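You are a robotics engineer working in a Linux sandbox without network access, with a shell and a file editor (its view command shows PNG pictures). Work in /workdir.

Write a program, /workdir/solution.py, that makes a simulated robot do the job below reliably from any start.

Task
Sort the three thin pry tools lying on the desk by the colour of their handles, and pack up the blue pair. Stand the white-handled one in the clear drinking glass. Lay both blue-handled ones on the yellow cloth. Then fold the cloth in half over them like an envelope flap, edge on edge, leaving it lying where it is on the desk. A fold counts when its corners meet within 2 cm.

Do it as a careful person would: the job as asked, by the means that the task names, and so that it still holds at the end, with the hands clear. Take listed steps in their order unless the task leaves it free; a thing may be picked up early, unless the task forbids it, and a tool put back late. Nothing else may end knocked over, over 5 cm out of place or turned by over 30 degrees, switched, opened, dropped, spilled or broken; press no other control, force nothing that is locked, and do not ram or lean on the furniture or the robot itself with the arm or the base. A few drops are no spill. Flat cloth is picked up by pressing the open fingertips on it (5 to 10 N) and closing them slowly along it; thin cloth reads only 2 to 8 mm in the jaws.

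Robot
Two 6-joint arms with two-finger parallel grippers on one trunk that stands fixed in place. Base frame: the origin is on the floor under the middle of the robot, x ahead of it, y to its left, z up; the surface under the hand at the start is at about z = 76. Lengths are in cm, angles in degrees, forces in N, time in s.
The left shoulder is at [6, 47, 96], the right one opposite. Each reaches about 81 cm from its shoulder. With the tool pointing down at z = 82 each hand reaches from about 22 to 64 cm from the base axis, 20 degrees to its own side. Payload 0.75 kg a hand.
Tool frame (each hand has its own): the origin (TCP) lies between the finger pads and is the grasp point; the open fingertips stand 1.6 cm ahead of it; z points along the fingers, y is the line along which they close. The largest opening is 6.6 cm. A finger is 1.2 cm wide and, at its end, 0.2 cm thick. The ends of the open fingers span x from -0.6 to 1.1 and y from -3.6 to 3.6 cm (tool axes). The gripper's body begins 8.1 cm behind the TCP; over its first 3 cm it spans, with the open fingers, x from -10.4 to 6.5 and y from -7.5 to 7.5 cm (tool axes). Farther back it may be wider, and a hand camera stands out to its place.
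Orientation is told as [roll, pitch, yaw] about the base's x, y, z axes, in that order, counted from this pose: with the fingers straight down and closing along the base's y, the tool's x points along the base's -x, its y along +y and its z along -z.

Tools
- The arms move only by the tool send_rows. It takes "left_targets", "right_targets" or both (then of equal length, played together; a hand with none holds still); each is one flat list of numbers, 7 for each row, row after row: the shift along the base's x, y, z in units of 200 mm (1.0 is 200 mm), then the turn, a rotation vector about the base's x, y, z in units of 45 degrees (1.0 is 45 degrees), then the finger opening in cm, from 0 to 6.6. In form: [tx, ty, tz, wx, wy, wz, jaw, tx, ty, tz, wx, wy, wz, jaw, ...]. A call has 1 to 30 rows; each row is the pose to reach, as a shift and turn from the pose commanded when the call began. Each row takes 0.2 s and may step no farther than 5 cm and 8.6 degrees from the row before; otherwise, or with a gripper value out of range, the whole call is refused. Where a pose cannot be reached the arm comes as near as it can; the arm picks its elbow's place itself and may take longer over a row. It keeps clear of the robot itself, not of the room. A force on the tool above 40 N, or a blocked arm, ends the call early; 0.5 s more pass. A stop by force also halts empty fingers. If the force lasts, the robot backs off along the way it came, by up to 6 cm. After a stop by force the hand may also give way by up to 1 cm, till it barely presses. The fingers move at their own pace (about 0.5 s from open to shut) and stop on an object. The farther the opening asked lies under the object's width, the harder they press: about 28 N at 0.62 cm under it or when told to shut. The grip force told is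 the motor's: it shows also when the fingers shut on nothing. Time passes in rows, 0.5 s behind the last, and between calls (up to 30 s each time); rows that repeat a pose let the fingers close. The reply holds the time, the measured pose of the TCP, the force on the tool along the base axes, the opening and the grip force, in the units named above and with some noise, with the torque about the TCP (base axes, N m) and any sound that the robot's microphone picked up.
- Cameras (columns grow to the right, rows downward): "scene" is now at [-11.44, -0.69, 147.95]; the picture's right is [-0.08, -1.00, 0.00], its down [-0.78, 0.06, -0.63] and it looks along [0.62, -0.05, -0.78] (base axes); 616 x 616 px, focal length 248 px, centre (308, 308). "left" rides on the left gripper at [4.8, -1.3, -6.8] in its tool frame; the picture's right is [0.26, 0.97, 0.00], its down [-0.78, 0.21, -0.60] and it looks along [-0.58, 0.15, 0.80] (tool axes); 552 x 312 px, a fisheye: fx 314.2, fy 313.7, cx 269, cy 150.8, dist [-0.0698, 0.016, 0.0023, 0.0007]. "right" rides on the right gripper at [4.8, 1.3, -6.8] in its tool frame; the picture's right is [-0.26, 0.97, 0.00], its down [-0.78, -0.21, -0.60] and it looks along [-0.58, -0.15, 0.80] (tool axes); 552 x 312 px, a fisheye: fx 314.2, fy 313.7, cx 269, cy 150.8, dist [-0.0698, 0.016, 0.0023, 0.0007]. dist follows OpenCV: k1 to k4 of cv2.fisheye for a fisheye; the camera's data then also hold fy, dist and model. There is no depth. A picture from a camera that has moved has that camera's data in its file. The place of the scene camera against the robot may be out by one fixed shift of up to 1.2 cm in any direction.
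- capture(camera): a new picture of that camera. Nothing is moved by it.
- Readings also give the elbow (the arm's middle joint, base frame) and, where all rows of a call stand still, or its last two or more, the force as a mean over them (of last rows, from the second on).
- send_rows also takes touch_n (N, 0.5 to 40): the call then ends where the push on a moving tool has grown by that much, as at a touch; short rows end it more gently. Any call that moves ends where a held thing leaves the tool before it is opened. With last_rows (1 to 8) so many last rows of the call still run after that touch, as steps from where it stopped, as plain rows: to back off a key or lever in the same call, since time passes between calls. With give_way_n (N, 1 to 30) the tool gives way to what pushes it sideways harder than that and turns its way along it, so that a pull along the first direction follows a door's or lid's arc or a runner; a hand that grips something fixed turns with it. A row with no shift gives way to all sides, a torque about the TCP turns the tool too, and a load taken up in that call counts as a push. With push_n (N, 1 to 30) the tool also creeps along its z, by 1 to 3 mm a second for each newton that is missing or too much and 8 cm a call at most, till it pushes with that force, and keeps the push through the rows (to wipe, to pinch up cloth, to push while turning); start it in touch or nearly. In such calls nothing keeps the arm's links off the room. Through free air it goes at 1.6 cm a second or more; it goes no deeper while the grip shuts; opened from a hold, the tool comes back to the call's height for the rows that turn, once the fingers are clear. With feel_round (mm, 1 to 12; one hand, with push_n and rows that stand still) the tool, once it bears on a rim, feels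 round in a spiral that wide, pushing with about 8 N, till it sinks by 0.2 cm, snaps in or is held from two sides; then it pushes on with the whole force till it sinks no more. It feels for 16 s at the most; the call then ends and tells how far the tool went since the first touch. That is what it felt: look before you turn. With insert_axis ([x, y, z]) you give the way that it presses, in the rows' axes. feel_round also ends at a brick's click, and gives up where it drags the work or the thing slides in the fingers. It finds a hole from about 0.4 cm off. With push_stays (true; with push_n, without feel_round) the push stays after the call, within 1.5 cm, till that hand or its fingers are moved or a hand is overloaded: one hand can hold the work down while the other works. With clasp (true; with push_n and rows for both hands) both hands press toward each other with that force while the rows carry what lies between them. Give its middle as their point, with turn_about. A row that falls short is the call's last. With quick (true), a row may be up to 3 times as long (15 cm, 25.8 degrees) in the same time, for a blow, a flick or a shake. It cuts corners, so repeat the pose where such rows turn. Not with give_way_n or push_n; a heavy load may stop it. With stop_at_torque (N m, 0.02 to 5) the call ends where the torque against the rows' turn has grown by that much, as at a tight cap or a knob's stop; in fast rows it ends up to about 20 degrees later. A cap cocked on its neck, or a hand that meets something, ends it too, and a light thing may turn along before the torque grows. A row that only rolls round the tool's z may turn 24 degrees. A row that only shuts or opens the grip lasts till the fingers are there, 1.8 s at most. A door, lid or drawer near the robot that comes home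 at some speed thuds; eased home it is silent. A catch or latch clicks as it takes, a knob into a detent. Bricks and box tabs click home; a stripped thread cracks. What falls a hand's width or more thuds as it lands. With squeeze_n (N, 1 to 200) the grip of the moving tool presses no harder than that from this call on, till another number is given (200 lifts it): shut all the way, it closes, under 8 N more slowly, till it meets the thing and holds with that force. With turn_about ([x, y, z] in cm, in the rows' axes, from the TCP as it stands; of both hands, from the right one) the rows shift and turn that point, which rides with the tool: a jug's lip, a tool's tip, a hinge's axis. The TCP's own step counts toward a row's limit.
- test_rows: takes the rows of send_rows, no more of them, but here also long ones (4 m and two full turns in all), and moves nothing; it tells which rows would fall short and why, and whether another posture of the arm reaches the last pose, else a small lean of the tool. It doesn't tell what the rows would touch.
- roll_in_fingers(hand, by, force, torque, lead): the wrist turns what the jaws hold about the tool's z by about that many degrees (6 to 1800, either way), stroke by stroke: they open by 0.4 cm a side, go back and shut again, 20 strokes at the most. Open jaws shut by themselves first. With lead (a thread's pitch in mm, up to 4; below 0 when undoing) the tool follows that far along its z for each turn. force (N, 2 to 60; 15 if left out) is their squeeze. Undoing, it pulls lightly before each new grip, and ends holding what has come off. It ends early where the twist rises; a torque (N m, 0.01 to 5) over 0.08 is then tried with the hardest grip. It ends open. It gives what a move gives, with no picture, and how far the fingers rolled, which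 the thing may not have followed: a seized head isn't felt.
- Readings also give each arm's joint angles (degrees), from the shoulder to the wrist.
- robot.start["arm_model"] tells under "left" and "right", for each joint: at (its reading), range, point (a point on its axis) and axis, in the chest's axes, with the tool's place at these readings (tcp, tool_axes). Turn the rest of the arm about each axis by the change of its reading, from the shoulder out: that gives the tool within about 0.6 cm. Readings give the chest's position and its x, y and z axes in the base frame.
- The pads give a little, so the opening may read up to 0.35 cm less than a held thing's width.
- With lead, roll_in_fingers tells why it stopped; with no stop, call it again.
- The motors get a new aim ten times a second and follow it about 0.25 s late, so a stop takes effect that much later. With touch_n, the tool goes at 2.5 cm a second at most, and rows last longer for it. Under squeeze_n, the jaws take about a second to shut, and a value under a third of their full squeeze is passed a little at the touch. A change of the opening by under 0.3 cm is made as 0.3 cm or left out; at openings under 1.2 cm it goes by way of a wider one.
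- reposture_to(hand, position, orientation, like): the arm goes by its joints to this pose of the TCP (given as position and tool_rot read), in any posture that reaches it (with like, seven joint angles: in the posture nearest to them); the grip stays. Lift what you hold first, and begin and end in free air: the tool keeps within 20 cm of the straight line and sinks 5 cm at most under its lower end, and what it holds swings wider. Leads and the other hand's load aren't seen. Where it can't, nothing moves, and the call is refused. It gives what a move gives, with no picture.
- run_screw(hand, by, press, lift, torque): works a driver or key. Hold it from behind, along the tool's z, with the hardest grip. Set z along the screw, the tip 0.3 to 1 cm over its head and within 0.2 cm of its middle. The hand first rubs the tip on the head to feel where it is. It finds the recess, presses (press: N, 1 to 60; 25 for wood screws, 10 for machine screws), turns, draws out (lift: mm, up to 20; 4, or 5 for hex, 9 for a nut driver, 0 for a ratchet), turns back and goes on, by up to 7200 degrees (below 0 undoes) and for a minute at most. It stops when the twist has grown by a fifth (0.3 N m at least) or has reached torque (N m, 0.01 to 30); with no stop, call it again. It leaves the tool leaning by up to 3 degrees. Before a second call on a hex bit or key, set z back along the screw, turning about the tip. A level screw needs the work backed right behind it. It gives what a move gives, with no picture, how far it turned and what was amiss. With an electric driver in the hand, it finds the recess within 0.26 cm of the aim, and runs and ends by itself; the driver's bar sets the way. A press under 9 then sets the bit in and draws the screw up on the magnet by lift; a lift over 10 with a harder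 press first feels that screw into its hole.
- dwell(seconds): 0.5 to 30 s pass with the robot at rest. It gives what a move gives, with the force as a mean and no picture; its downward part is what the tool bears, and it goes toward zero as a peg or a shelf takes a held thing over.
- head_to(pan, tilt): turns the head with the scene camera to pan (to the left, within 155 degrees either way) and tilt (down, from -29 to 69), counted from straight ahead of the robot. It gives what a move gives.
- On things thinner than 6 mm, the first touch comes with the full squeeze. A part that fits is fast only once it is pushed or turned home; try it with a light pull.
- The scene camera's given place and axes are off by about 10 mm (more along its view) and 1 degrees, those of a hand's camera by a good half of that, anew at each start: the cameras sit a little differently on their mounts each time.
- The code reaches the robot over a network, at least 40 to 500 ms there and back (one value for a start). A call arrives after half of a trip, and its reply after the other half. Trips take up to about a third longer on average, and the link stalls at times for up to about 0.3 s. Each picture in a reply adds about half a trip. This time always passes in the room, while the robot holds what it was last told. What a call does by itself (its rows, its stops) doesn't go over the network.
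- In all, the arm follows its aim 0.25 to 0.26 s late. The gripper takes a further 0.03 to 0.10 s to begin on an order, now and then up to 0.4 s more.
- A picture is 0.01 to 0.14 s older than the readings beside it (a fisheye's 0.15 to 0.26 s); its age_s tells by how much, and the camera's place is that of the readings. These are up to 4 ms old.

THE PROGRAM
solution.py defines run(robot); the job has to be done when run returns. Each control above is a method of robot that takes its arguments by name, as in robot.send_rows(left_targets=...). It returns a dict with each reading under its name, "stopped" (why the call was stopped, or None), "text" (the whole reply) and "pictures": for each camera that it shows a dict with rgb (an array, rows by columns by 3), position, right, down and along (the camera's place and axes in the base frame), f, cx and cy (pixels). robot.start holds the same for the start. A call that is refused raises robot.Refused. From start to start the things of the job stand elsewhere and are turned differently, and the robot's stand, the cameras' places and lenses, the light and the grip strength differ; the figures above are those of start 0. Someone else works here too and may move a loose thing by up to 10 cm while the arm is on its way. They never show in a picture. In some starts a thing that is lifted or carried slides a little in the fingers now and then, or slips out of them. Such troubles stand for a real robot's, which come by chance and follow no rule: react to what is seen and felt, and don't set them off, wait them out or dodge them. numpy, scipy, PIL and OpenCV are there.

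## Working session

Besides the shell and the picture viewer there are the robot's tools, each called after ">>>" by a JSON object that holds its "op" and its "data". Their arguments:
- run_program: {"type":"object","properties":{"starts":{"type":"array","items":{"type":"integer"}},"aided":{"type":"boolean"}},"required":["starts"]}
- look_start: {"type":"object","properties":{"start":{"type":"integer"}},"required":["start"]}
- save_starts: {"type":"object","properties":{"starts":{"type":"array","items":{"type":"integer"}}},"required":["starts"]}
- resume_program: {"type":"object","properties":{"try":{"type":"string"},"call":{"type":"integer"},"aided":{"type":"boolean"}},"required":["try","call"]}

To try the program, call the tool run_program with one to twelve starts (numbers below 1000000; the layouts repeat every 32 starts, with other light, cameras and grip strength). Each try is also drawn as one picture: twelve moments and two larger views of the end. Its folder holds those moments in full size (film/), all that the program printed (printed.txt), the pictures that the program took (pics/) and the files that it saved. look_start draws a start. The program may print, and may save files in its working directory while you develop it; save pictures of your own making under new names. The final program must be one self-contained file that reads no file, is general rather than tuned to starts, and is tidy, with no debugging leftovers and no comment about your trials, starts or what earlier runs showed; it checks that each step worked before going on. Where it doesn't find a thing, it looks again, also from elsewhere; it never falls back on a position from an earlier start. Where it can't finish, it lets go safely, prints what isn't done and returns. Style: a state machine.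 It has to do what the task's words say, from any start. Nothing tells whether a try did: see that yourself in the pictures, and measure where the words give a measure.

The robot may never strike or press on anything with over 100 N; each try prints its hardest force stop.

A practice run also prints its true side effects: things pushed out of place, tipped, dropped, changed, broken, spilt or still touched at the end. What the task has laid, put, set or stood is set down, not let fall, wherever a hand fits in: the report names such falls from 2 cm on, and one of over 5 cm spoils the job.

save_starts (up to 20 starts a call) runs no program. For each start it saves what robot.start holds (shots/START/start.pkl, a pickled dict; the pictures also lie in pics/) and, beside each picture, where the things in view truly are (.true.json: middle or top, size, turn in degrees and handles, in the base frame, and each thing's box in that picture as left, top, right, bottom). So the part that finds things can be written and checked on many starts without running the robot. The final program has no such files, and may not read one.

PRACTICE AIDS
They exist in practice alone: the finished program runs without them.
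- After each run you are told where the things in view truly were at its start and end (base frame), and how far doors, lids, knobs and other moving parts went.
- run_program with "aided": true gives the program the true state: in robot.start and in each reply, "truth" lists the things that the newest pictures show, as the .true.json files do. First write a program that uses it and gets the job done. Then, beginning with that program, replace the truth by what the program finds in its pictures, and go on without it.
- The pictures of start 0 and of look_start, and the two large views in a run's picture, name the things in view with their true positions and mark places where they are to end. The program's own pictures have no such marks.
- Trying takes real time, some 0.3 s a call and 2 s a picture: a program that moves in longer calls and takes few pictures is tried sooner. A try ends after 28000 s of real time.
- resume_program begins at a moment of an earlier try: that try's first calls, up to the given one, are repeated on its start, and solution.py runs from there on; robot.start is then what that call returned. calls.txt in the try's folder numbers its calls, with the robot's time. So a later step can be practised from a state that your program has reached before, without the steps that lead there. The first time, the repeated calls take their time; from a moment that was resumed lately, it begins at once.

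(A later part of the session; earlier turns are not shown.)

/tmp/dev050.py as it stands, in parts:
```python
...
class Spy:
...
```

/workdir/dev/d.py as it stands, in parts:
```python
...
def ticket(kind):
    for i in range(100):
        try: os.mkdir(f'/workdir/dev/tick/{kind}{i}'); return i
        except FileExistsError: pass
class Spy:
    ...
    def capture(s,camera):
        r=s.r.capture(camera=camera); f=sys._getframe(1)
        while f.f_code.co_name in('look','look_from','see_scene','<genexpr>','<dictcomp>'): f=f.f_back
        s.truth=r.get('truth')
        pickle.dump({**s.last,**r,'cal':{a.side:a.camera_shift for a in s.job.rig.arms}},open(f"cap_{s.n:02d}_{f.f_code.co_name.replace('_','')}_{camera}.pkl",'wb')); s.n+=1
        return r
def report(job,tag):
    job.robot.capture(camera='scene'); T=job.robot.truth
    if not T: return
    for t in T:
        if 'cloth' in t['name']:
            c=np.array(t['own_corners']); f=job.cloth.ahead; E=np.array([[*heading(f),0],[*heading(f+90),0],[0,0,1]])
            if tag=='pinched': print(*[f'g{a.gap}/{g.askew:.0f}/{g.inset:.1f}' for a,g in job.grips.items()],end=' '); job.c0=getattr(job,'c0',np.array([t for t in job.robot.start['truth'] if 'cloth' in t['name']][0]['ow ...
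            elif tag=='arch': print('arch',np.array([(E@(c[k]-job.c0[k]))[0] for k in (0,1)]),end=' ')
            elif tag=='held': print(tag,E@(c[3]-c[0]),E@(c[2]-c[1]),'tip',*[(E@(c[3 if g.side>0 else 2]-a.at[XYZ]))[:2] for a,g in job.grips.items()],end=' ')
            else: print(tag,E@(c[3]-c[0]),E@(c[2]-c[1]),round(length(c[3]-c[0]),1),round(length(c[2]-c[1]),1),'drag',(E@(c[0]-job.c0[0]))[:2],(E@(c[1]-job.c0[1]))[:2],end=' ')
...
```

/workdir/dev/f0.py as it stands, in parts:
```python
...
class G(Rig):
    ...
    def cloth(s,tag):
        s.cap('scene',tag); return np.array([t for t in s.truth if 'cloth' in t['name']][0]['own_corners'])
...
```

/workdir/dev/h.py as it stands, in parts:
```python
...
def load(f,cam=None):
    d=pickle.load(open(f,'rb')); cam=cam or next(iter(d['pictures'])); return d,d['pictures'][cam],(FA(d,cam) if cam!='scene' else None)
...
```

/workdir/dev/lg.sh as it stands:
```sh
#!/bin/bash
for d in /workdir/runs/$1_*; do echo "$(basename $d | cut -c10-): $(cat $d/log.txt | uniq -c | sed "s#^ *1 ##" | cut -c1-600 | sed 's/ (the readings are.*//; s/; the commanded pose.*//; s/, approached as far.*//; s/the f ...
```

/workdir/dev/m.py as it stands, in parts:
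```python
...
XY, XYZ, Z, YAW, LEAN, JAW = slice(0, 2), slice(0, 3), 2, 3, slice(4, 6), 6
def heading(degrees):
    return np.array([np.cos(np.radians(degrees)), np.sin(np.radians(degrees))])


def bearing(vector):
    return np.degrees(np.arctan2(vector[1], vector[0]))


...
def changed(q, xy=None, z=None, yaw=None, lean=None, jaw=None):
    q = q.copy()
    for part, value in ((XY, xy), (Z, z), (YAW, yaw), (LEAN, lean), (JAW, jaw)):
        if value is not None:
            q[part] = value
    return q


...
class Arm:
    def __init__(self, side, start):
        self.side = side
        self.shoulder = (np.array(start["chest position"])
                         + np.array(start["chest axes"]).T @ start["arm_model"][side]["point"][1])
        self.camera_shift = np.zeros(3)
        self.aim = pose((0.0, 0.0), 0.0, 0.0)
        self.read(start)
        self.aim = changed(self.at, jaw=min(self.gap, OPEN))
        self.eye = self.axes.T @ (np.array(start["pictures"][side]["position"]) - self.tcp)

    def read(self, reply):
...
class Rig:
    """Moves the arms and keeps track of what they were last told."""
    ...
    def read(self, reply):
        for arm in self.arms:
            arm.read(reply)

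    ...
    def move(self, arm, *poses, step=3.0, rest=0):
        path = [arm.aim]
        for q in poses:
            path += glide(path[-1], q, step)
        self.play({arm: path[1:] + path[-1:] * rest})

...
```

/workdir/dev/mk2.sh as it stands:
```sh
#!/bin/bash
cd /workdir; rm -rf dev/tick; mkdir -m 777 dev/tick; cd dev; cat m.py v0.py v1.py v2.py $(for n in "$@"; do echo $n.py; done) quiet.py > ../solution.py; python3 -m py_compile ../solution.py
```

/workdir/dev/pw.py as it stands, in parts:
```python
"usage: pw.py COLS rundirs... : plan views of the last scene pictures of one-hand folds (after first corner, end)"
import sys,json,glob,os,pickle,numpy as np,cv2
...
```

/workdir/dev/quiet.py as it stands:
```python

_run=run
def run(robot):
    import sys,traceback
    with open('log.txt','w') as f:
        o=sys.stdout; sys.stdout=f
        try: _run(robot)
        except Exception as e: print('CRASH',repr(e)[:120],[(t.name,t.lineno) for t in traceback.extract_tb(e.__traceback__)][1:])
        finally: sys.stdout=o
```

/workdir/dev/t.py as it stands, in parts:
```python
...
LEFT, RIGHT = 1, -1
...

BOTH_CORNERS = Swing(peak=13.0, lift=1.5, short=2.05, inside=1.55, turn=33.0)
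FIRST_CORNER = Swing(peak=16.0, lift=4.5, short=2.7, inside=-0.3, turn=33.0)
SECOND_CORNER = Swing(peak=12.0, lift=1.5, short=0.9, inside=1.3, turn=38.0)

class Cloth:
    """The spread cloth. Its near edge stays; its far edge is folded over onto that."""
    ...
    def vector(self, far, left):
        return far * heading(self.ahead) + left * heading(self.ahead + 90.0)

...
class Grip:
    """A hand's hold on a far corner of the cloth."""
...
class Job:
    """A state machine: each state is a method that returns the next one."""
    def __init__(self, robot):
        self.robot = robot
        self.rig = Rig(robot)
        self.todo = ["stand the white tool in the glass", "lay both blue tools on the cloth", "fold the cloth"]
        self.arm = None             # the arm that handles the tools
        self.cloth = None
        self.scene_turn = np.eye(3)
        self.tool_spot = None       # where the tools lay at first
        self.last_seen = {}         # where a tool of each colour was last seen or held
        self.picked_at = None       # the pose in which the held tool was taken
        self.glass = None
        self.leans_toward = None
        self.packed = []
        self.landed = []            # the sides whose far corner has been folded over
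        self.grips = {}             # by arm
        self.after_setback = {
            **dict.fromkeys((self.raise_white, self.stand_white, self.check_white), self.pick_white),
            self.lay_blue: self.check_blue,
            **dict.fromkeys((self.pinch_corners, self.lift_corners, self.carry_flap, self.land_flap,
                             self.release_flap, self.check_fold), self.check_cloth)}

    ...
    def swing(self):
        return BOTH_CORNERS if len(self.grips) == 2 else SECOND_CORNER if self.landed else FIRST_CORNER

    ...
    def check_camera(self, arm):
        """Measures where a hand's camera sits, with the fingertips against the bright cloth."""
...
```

```bash
cd /workdir; python3 - <<'P'
import pickle
s=pickle.load(open('shots/18/start.pkl','rb')); open('dev/armmodel.txt','w').write(repr(s['arm_model']))
P
cat > dev/r.py <<'P'

VEER=0.0; BOW=0.0
PARR=[{}]
def before_target(self, cloth, swing, distance):
    short = swing.short - 0.055 * self.lean - 0.025 * abs(self.askew)
    distance = max(distance - short, 0.0)
    return (self.target + cloth.vector(short, -self.side * (swing.inside + self.inset))
            + distance * heading(bearing(self.corner - self.target) - self.side * VEER))
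Grip.before_target=before_target
_arch=arch
def arch(start,end,top,rows=34):
    P=_arch(start,end,top,rows)
    for q,u in zip(P,np.linspace(0,1,rows+1)[1:]): q[XY]+=BOW*np.sin(np.pi*u)*heading(JOB.cloth.ahead-120.)
    return P
def first(tag):
    JOB.robot.capture(camera='scene'); c=[np.array(t['own_corners']) for t in JOB.robot.truth if 'cloth' in t['name']][0]; f=JOB.cloth.ahead
    E=np.array([[*heading(f),0],[*heading(f+90),0],[0,0,1]]); print(tag+str(E@(c[2]-c[1])),end=' ')
_pl=Rig.play
def play2(self,paths):
    if sys._getframe(1).f_code.co_name=='carry_flap':
        first('')
        for k in range(0,34,9): _pl(self,{a:p[k:k+9] for a,p in paths.items()}); first('')
    else: _pl(self,paths)
Rig.play=play2
def run(robot):
    global JOB
    k=ticket('r'); p=PARR[k%len(PARR)]; print(k,' '.join(f'{a}={b}' for a,b in p.items()))
    for key,v in p.items():
        if key[-1] in '012': n=['SECOND_CORNER','FIRST_CORNER','BOTH_CORNERS'][int(key[-1])]; globals()[n]=globals()[n]._replace(**{key[:-1]:v})
        else: globals()[key]=v
    spy=Spy(robot); st=dict(robot.dwell(seconds=0.5)); st['arm_model']=eval(open('/workdir/dev/armmodel.txt').read()); st['pictures']={}; st['truth']=[]
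    for c in ('left','right'): st['pictures'].update(robot.capture(camera=c)['pictures'])
    spy.start=spy.last=st; JOB=job=Job(spy); spy.job=job
    job.arm=arm=job.rig.arms[1]; job.todo=job.todo[2:]; job.glass=np.array([64.9,-49.8])
    job.cloth=Cloth(np.array([[44.8,-38.3],[21.8,-61.0],[44.1,-84.4],[67.0,-61.7]])+[0.0,-0.3]); job.landed=[RIGHT]
    job.rig.move(arm,changed(arm.aim,z=arm.aim[Z]+1.0))
    mid=job.cloth.middle; job.cloth.middle=mid+job.cloth.vector(-2.0,0.0); job.check_camera(arm); job.cloth.middle=mid; print('cal',arm.camera_shift,end=' ')
    job.look_round=job.check_cloth
    job.run()
P
cat > dev/p.py <<'P'
PARR=[{}]
P
bash dev/mk2.sh t d r p; echo ok
```

```text
ok
```

>>> {"op": "resume_program", "data": {"try": "053_start818", "call": 260, "aided": true}}

```text
start 818: the program ran to its end; ended at 380 s after 88 calls; force stops 0; side effects: none; picture: runs/054_start818/film.png
truly, at the start (base frame, cm): pry tool middle [59.6, -32.7, 76.4], turned -135.0 degrees; beaker top [64.9, -49.8, 77.2], turned 30.0 degrees; pry tool middle [56.0, -36.2, 76.4], turned -135.0 degrees; microfibre cloth middle [44.5, -61.9, 76.3], its own corners [[44.8, -38.3, 76.3], [21.8, -61.0, 76.4], [44.1, -84.4, 76.5], [67.0, -61.7, 76.7]], 100% lying open; pry tool middle [52.5, -39.8, 76.4], turned -135.0 degrees; right desk area top [44.5, -61.8, 76.0], turned -135.0 degrees; rinsing glass middle [64.9, -49.8, 80.6], turned 30.0 degrees
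truly, at the end (base frame, cm): pry tool middle [65.6, -48.8, 82.6], turned 154.0 degrees; beaker top [64.9, -49.8, 77.2], turned 30.0 degrees; microfibre cloth middle [38.6, -56.3, 76.7], its own corners [[45.8, -39.6, 76.3], [21.8, -61.2, 76.4], [21.4, -59.8, 76.8], [46.1, -39.5, 76.9]], 53% lying open; right desk area top [44.5, -61.8, 76.0], turned -135.0 degrees
truly, parts that move: task lamp switch slides from 0 (shut) to 7 (open) mm: 0 at the start, 0 to 0 on the way, 0 at the end; start button slides from 0 (shut) to 3 (open) mm: -0 at the start, -0 to -0 on the way, -0 at the end; joystick turns from 0 (shut) to -12 (open) degrees: -0 at the start, -0 to -0 on the way, -0 at the end; arcade control panel turns from 0 (shut) to 75 (open) degrees: -0 at the start, -0 to -0 on the way, -0 at the end; coin button slides from 0 (shut) to 3 (open) mm: -0 at the start, -0 to -0 on the way, -0 at the end; nippers handle turns from 0 (shut) to 14 (open) degrees: -0 at the start, -0 to -0 on the way, -0 at the end; a button slides from 0 (shut) to 3 (open) mm: -0 at the start, -0 to -0 on the way, -0 at the end; select button slides from 0 (shut) to 3 (open) mm: -0 at the start, -0 to -0 on the way, -0 at the end
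```

>>> {"op": "resume_program", "data": {"try": "047_start402", "call": 276, "aided": true}}

```text
start 402: the program ran to its end; ended at 462 s after 88 calls; force stops 0; side effects: none; picture: runs/055_start402/film.png
truly, at the start (base frame, cm): pry tool middle [59.6, -32.7, 76.4], turned -135.0 degrees; beaker top [64.9, -49.8, 77.2], turned 30.0 degrees; pry tool middle [56.0, -36.2, 76.4], turned -135.0 degrees; microfibre cloth middle [44.5, -61.9, 76.3], its own corners [[44.8, -38.3, 76.3], [21.8, -61.0, 76.4], [44.1, -84.4, 76.5], [67.0, -61.7, 76.7]], 100% lying open; pry tool middle [52.5, -39.8, 76.4], turned -135.0 degrees; right desk area top [44.5, -61.8, 76.0], turned -135.0 degrees; rinsing glass middle [64.9, -49.8, 80.6], turned 30.0 degrees
truly, at the end (base frame, cm): pry tool middle [65.7, -48.9, 82.6], turned 121.0 degrees; beaker top [64.9, -49.8, 77.2], turned 30.0 degrees; microfibre cloth middle [38.9, -55.8, 76.9], its own corners [[45.5, -39.2, 76.3], [21.9, -61.1, 76.4], [30.8, -66.5, 77.4], [46.3, -38.7, 77.8]], 47% lying open; right desk area top [44.5, -61.8, 76.0], turned -135.0 degrees
truly, parts that move: task lamp switch slides from 0 (shut) to 7 (open) mm: 0 at the start, 0 to 0 on the way, 0 at the end; a button slides from 0 (shut) to 3 (open) mm: -0 at the start, -0 to -0 on the way, -0 at the end; joystick turns from 0 (shut) to -12 (open) degrees: -0 at the start, -0 to -0 on the way, -0 at the end; arcade control panel turns from 0 (shut) to 75 (open) degrees: -0 at the start, -0 to -0 on the way, -0 at the end; l button slides from 0 (shut) to 3 (open) mm: -0 at the start, -0 to -0 on the way, -0 at the end; nippers handle turns from 0 (shut) to 14 (open) degrees: -0 at the start, -0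 to -0 on the way, -0 at the end; start button slides from 0 (shut) to 3 (open) mm: -0 at the start, -0 to -0 on the way, -0 at the end; select button slides from 0 (shut) to 3 (open) mm: -0 at the start, -0 to -0 on the way, -0 at the end
```

```bash
cd /workdir; bash dev/lg.sh 054; bash dev/lg.sh 055
```

```text
818: 0 cal [-0. 0.2 0.6] g0.24/0/0.0 [3.8 -3.6 2.1] [3.8 -3.6 2.1] [4.1 -3.7 2.1] [9.1 -3.4 0.7] [11.6 -1.8 1.] arch [-0.4 0.] held [1. -1.5 3.] [11. 2.3 1.] tip [-0.5 -0.4] LAID [0.1 0.3 0.6] [-1.3 0.7 0.4] 0.7 1.5 drag [-1.2 -0.1] [-0.1 -0.] Done. fmax 6.2 
402: 1 cal [-0.2 -0.2 0.9] g0.49/0/0.0 [2.5 -3.5 2.] [2.6 -3.5 2.] [6. -4.3 1.3] [10.5 -2.9 0.9] [11.8 -1.5 1.1] arch [-0.2 -0.1] held [1. -1.2 2.8] [10. 2.7 1.] tip [-0.4 -0.4] LAID [0.2 0.9 1.5] [10. 2.7 1.] 1.8 10.5 drag [-1. -0.2] [-0.1 0.1] Not done: fold the cloth fmax 6.1 
```

```bash
cd /workdir; cat > dev/p.py <<'P'
PARR=[dict(BOW=4.0,VEER=25.0),dict(BOW=2.0,VEER=30.0,peak0=8.0,lift0=-1.0),dict(BOW=5.0,VEER=20.0,peak0=15.0,lift0=4.0)]
P
bash dev/mk2.sh t d r p; echo ok
```

```text
ok
```

>>> {"op": "resume_program", "data": {"try": "047_start402", "call": 276, "aided": true}}

```text
start 402: the program ran to its end; ended at 454 s after 85 calls; force stops 0; side effects: none; picture: runs/056_start402/film.png
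truly, at the start (base frame, cm): pry tool middle [59.6, -32.7, 76.4], turned -135.0 degrees; beaker top [64.9, -49.8, 77.2], turned 30.0 degrees; pry tool middle [56.0, -36.2, 76.4], turned -135.0 degrees; microfibre cloth middle [44.5, -61.9, 76.3], its own corners [[44.8, -38.3, 76.3], [21.8, -61.0, 76.4], [44.1, -84.4, 76.5], [67.0, -61.7, 76.7]], 100% lying open; pry tool middle [52.5, -39.8, 76.4], turned -135.0 degrees; right desk area top [44.5, -61.8, 76.0], turned -135.0 degrees; rinsing glass middle [64.9, -49.8, 80.6], turned 30.0 degrees
truly, at the end (base frame, cm): pry tool middle [65.7, -48.9, 82.6], turned 121.0 degrees; beaker top [64.9, -49.8, 77.2], turned 30.0 degrees; microfibre cloth middle [38.7, -55.8, 76.7], its own corners [[45.7, -39.3, 76.3], [21.9, -60.8, 76.4], [21.6, -58.8, 76.7], [46.5, -39.0, 76.9]], 53% lying open; right desk area top [44.5, -61.8, 76.0], turned -135.0 degrees; rinsing glass middle [64.9, -49.8, 80.6], turned 30.0 degrees
truly, parts that move: task lamp switch slides from 0 (shut) to 7 (open) mm: 0 at the start, 0 to 0 on the way, 0 at the end; arcade control panel turns from 0 (shut) to 75 (open) degrees: -0 at the start, -0 to -0 on the way, -0 at the end; start button slides from 0 (shut) to 3 (open) mm: -0 at the start, -0 to -0 on the way, -0 at the end; select button slides from 0 (shut) to 3 (open) mm: -0 at the start, -0 to -0 on the way, -0 at the end; joystick turns from 0 (shut) to -12 (open) degrees: -0 at the start, -0 to -0 on the way, -0 at the end; b button slides from 0 (shut) to 3 (open) mm: -0 at the start, -0 to -0 on the way, -0 at the end; a button slides from 0 (shut) to 3 (open) mm: -0 at the start, -0 to -0 on the way, -0 at the end; r button slides from 0 (shut) to 3 (open) mm: -0 at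 the start, -0 to -0 on the way, -0 at the end
```

>>> {"op": "resume_program", "data": {"try": "047_start402", "call": 276, "aided": true}}

```text
start 402: the program ran to its end; ended at 467 s after 89 calls; force stops 0; side effects: none; picture: runs/057_start402/film.png
truly, at the start (base frame, cm): pry tool middle [59.6, -32.7, 76.4], turned -135.0 degrees; beaker top [64.9, -49.8, 77.2], turned 30.0 degrees; pry tool middle [56.0, -36.2, 76.4], turned -135.0 degrees; microfibre cloth middle [44.5, -61.9, 76.3], its own corners [[44.8, -38.3, 76.3], [21.8, -61.0, 76.4], [44.1, -84.4, 76.5], [67.0, -61.7, 76.7]], 100% lying open; pry tool middle [52.5, -39.8, 76.4], turned -135.0 degrees; right desk area top [44.5, -61.8, 76.0], turned -135.0 degrees; rinsing glass middle [64.9, -49.8, 80.6], turned 30.0 degrees
truly, at the end (base frame, cm): pry tool middle [65.7, -48.9, 82.6], turned 121.0 degrees; beaker top [64.9, -49.8, 77.2], turned 30.0 degrees; microfibre cloth middle [38.7, -55.5, 76.7], its own corners [[45.9, -39.1, 76.3], [21.9, -60.6, 76.4], [21.7, -58.3, 76.2], [46.3, -38.8, 77.5]], 53% lying open; right desk area top [44.5, -61.8, 76.0], turned -135.0 degrees
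truly, parts that move: task lamp switch slides from 0 (shut) to 7 (open) mm: 0 at the start, 0 to 0 on the way, 0 at the end; arcade control panel turns from 0 (shut) to 75 (open) degrees: -0 at the start, -0 to -0 on the way, -0 at the end; start button slides from 0 (shut) to 3 (open) mm: -0 at the start, -0 to -0 on the way, -0 at the end; select button slides from 0 (shut) to 3 (open) mm: -0 at the start, -0 to -0 on the way, -0 at the end; joystick turns from 0 (shut) to -12 (open) degrees: -0 at the start, -0 to -0 on the way, -0 at the end; b button slides from 0 (shut) to 3 (open) mm: -0 at the start, -0 to -0 on the way, -0 at the end; a button slides from 0 (shut) to 3 (open) mm: -0 at the start, -0 to -0 on the way, -0 at the end; r button slides from 0 (shut) to 3 (open) mm: -0 at the start, -0 to -0 on the way, -0 at the end
```

>>> {"op": "resume_program", "data": {"try": "047_start402", "call": 276, "aided": true}}

```text
start 402: the program ran to its end; ended at 469 s after 94 calls; force stops 0; side effects: none; picture: runs/058_start402/film.png
truly, at the start (base frame, cm): pry tool middle [59.6, -32.7, 76.4], turned -135.0 degrees; beaker top [64.9, -49.8, 77.2], turned 30.0 degrees; pry tool middle [56.0, -36.2, 76.4], turned -135.0 degrees; microfibre cloth middle [44.5, -61.9, 76.3], its own corners [[44.8, -38.3, 76.3], [21.8, -61.0, 76.4], [44.1, -84.4, 76.5], [67.0, -61.7, 76.7]], 100% lying open; pry tool middle [52.5, -39.8, 76.4], turned -135.0 degrees; right desk area top [44.5, -61.8, 76.0], turned -135.0 degrees; rinsing glass middle [64.9, -49.8, 80.6], turned 30.0 degrees
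truly, at the end (base frame, cm): pry tool middle [65.7, -48.9, 82.6], turned 121.0 degrees; beaker top [64.9, -49.8, 77.2], turned 30.0 degrees; microfibre cloth middle [38.8, -55.8, 76.7], its own corners [[45.8, -39.4, 76.3], [21.9, -61.0, 76.4], [21.9, -58.6, 76.5], [46.8, -39.0, 77.1]], 52% lying open; right desk area top [44.5, -61.8, 76.0], turned -135.0 degrees
truly, parts that move: task lamp switch slides from 0 (shut) to 7 (open) mm: 0 at the start, 0 to 0 on the way, 0 at the end; arcade control panel turns from 0 (shut) to 75 (open) degrees: -0 at the start, -0 to -0 on the way, -0 at the end; start button slides from 0 (shut) to 3 (open) mm: -0 at the start, -0 to -0 on the way, -0 at the end; select button slides from 0 (shut) to 3 (open) mm: -0 at the start, -0 to -0 on the way, -0 at the end; joystick turns from 0 (shut) to -12 (open) degrees: -0 at the start, -0 to -0 on the way, -0 at the end; b button slides from 0 (shut) to 3 (open) mm: -0 at the start, -0 to -0 on the way, -0 at the end; a button slides from 0 (shut) to 3 (open) mm: -0 at the start, -0 to -0 on the way, -0 at the end; r button slides from 0 (shut) to 3 (open) mm: -0 at the start, -0 to -0 on the way, -0 at the end
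```

```bash
cd /workdir; for r in 056 057 058; do bash dev/lg.sh $r; done
```

```text
402: 0 BOW=4.0 VEER=25.0 cal [-0.1 -0.2 0.9] g0.26/0/0.0 [2.4 -3.5 2.] [2.4 -3.5 2.] [2.4 -3.5 2.] [4.4 -3.9 2.2] [7.2 -3.4 0.9] arch [-0.2 0.] held [1.1 -1.2 2.6] [-1.7 1.2 0.2] tip [-0.4 -0.3] LAID [0.3 0.8 0.6] [-1.7 1.2 0.3] 1.0 2.0 drag [-0.8 -0.1] [-0.3 0.3] Done. fmax 5.8 
402: 1 BOW=2.0 VEER=30.0 peak0=8.0 lift0=-1.0 cal [-0.1 -0.2 0.9] g0.49/0/0.0 [2.6 -3.6 2.] [2.6 -3.6 2.] [2.6 -3.6 2.] [2.9 -3.6 2.] [0.6 -2.6 -0.1] arch [-0.1 0.] held [1.3 -1.4 3.1] [-1.8 1.3 -0.1] tip [-0.4 -0.3] LAID [0.1 0.5 1.2] [-1.8 1.4 -0.2] 1.3 2.3 drag [-0.8 0.2] [-0.4 0.4] Done. fmax 6.0 
402: 2 BOW=5.0 VEER=20.0 peak0=15.0 lift0=4.0 cal [-0.1 -0.2 0.9] g0.53/-0/0.0 [2.5 -3.5 2.] [2.5 -3.5 2.] [2.6 -3.5 2.] [0.6 -2.6 -0.1] [-0. -1.1 0.5] arch [-0.3 -0.3] held [0.7 -1.1 2.6] [-1.7 1.7 0.2] tip [-0.3 -0.2] LAID [0.4 1. 0.8] [-1.7 1.7 0.1] 1.3 2.4 drag [-0.6 -0.] [-0.1 0.1] Done. fmax 6.6 
```

```bash
cd /workdir; ls; ls dev; wc -l dev/*.py; cat dev/final.sh; cat dev/mk2.sh; cat dev/r.py; cat dev/p.py
```

```text
__pycache__
dev
pics
runs
shots
solution.py
start0
a.png
armmodel.txt
c1.py
c10.py
c11.py
c12.py
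c13.py
c14.py
c15.py
c16.py
c17.py
c18.py
c19.py
c2.py
c3.py
c4.py
c5.py
c6.py
c7.py
c8.py
c9.py
cam.py
caps.py
d.py
ds.py
e1.py
e10.py
e11.py
e12.py
e13.py
e14.py
e15.py
e2.py
e3.py
e4.py
e5.py
e6.py
e7.py
e8.py
e9.py
f0.py
f1.py
f2.py
final.sh
g1.py
g2.py
h.py
lg.sh
lib0.py
lib1.py
m.py
m0.png
m1.png
m2.png
mk.sh
mk2.sh
mont.py
mont2.py
p.py
pl.py
pr.py
pv.py
pw.py
quiet.py
r.py
solution_029.py
solution_043.py
solution_048.py
solution_053.py
summ.py
t.py
t1.py
t2.py
t3.py
t4.py
t5.py
t6.py
t7.py
t8.py
t9.py
t_035.py.bak
t_040.py.bak
t_049.py.bak
tick
tr.py
v0.py
v1.py
v1_042.py.bak
v2.py
white.json
    21 dev/c1.py
    20 dev/c10.py
     7 dev/c11.py
    16 dev/c12.py
    11 dev/c13.py
    19 dev/c14.py
    13 dev/c15.py
    20 dev/c16.py
    11 dev/c17.py
    22 dev/c18.py
    10 dev/c19.py
     9 dev/c2.py
    12 dev/c3.py
     8 dev/c4.py
    21 dev/c5.py
    10 dev/c6.py
    12 dev/c7.py
    14 dev/c8.py
    11 dev/c9.py
    24 dev/cam.py
    13 dev/caps.py
   126 dev/d.py
    23 dev/ds.py
    29 dev/e1.py
    35 dev/e10.py
    28 dev/e11.py
    28 dev/e12.py
    29 dev/e13.py
    14 dev/e14.py
    13 dev/e15.py
    17 dev/e2.py
    17 dev/e3.py
    28 dev/e4.py
    21 dev/e5.py
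     7 dev/e6.py
    29 dev/e7.py
    33 dev/e8.py
    33 dev/e9.py
    43 dev/f0.py
     3 dev/f1.py
    25 dev/f2.py
   103 dev/g1.py
    91 dev/g2.py
    31 dev/h.py
    49 dev/lib0.py
   107 dev/lib1.py
   288 dev/m.py
    14 dev/mont.py
    15 dev/mont2.py
     1 dev/p.py
    13 dev/pl.py
    13 dev/pr.py
    19 dev/pv.py
    19 dev/pw.py
     9 dev/quiet.py
    39 dev/r.py
  1156 dev/solution_029.py
  1278 dev/solution_043.py
  1285 dev/solution_048.py
  1291 dev/solution_053.py
    21 dev/summ.py
   642 dev/t.py
    18 dev/t1.py
    44 dev/t2.py
    12 dev/t3.py
     8 dev/t4.py
    10 dev/t5.py
    12 dev/t6.py
     9 dev/t7.py
     8 dev/t8.py
    11 dev/t9.py
    14 dev/tr.py
    97 dev/v0.py
   186 dev/v1.py
    78 dev/v2.py
  7876 total
#!/bin/bash
cd /workdir/dev; cat m.py v0.py v1.py v2.py t.py > ../solution.py; cd ..; python3 -m py_compile solution.py
awk 'length>120{print "long",NR": "$0}' solution.py
python3 - <<'P'
import ast,re,builtins
s=open('/workdir/solution.py').read(); t=ast.parse(s)
names=set()
for n in ast.walk(t):
    if isinstance(n,(ast.FunctionDef,ast.ClassDef)): names.add(n.name)
    elif isinstance(n,ast.Name) and isinstance(n.ctx,ast.Store): names.add(n.id)
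    elif isinstance(n,ast.Attribute) and isinstance(n.ctx,ast.Store): names.add(n.attr)
    elif isinstance(n,ast.arg): names.add(n.arg)
    elif isinstance(n,ast.alias): names.add(n.asname or n.name)
loads={n.id for n in ast.walk(t) if isinstance(n,ast.Name) and isinstance(n.ctx,ast.Load)}|{n.attr for n in ast.walk(t) if isinstance(n,ast.Attribute) and isinstance(n.ctx,ast.Load)}
print('unused',sorted(names-loads)); print('undefined',sorted({n.id for n in ast.walk(t) if isinstance(n,ast.Name)}-names-set(dir(builtins))))
for f in ast.walk(t):
    if isinstance(f,ast.FunctionDef):
        st={n.id for n in ast.walk(f) if isinstance(n,ast.Name) and isinstance(n.ctx,ast.Store)}|{a.arg for a in f.args.args}
        ld={n.id for n in ast.walk(f) if isinstance(n,ast.Name) and isinstance(n.ctx,ast.Load)}
        if st-ld-{'_','self'}: print(f.name,st-ld-{'_','self'})
print(len(s.splitlines()),'lines')
P
#!/bin/bash
cd /workdir; rm -rf dev/tick; mkdir -m 777 dev/tick; cd dev; cat m.py v0.py v1.py v2.py $(for n in "$@"; do echo $n.py; done) quiet.py > ../solution.py; python3 -m py_compile ../solution.py

VEER=0.0; BOW=0.0
PARR=[{}]
def before_target(self, cloth, swing, distance):
    short = swing.short - 0.055 * self.lean - 0.025 * abs(self.askew)
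    distance = max(distance - short, 0.0)
    return (self.target + cloth.vector(short, -self.side * (swing.inside + self.inset))
            + distance * heading(bearing(self.corner - self.target) - self.side * VEER))
Grip.before_target=before_target
_arch=arch
def arch(start,end,top,rows=34):
    P=_arch(start,end,top,rows)
    for q,u in zip(P,np.linspace(0,1,rows+1)[1:]): q[XY]+=BOW*np.sin(np.pi*u)*heading(JOB.cloth.ahead-120.)
    return P
def first(tag):
    JOB.robot.capture(camera='scene'); c=[np.array(t['own_corners']) for t in JOB.robot.truth if 'cloth' in t['name']][0]; f=JOB.cloth.ahead
    E=np.array([[*heading(f),0],[*heading(f+90),0],[0,0,1]]); print(tag+str(E@(c[2]-c[1])),end=' ')
_pl=Rig.play
def play2(self,paths):
    if sys._getframe(1).f_code.co_name=='carry_flap':
        first('')
        for k in range(0,34,9): _pl(self,{a:p[k:k+9] for a,p in paths.items()}); first('')
    else: _pl(self,paths)
Rig.play=play2
def run(robot):
    global JOB
    k=ticket('r'); p=PARR[k%len(PARR)]; print(k,' '.join(f'{a}={b}' for a,b in p.items()))
    for key,v in p.items():
        if key[-1] in '012': n=['SECOND_CORNER','FIRST_CORNER','BOTH_CORNERS'][int(key[-1])]; globals()[n]=globals()[n]._replace(**{key[:-1]:v})
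        else: globals()[key]=v
    spy=Spy(robot); st=dict(robot.dwell(seconds=0.5)); st['arm_model']=eval(open('/workdir/dev/armmodel.txt').read()); st['pictures']={}; st['truth']=[]
    for c in ('left','right'): st['pictures'].update(robot.capture(camera=c)['pictures'])
    spy.start=spy.last=st; JOB=job=Job(spy); spy.job=job
    job.arm=arm=job.rig.arms[1]; job.todo=job.todo[2:]; job.glass=np.array([64.9,-49.8])
    job.cloth=Cloth(np.array([[44.8,-38.3],[21.8,-61.0],[44.1,-84.4],[67.0,-61.7]])+[0.0,-0.3]); job.landed=[RIGHT]
    job.rig.move(arm,changed(arm.aim,z=arm.aim[Z]+1.0))
    mid=job.cloth.middle; job.cloth.middle=mid+job.cloth.vector(-2.0,0.0); job.check_camera(arm); job.cloth.middle=mid; print('cal',arm.camera_shift,end=' ')
    job.look_round=job.check_cloth
    job.run()
PARR=[dict(BOW=4.0,VEER=25.0),dict(BOW=2.0,VEER=30.0,peak0=8.0,lift0=-1.0),dict(BOW=5.0,VEER=20.0,peak0=15.0,lift0=4.0)]
```

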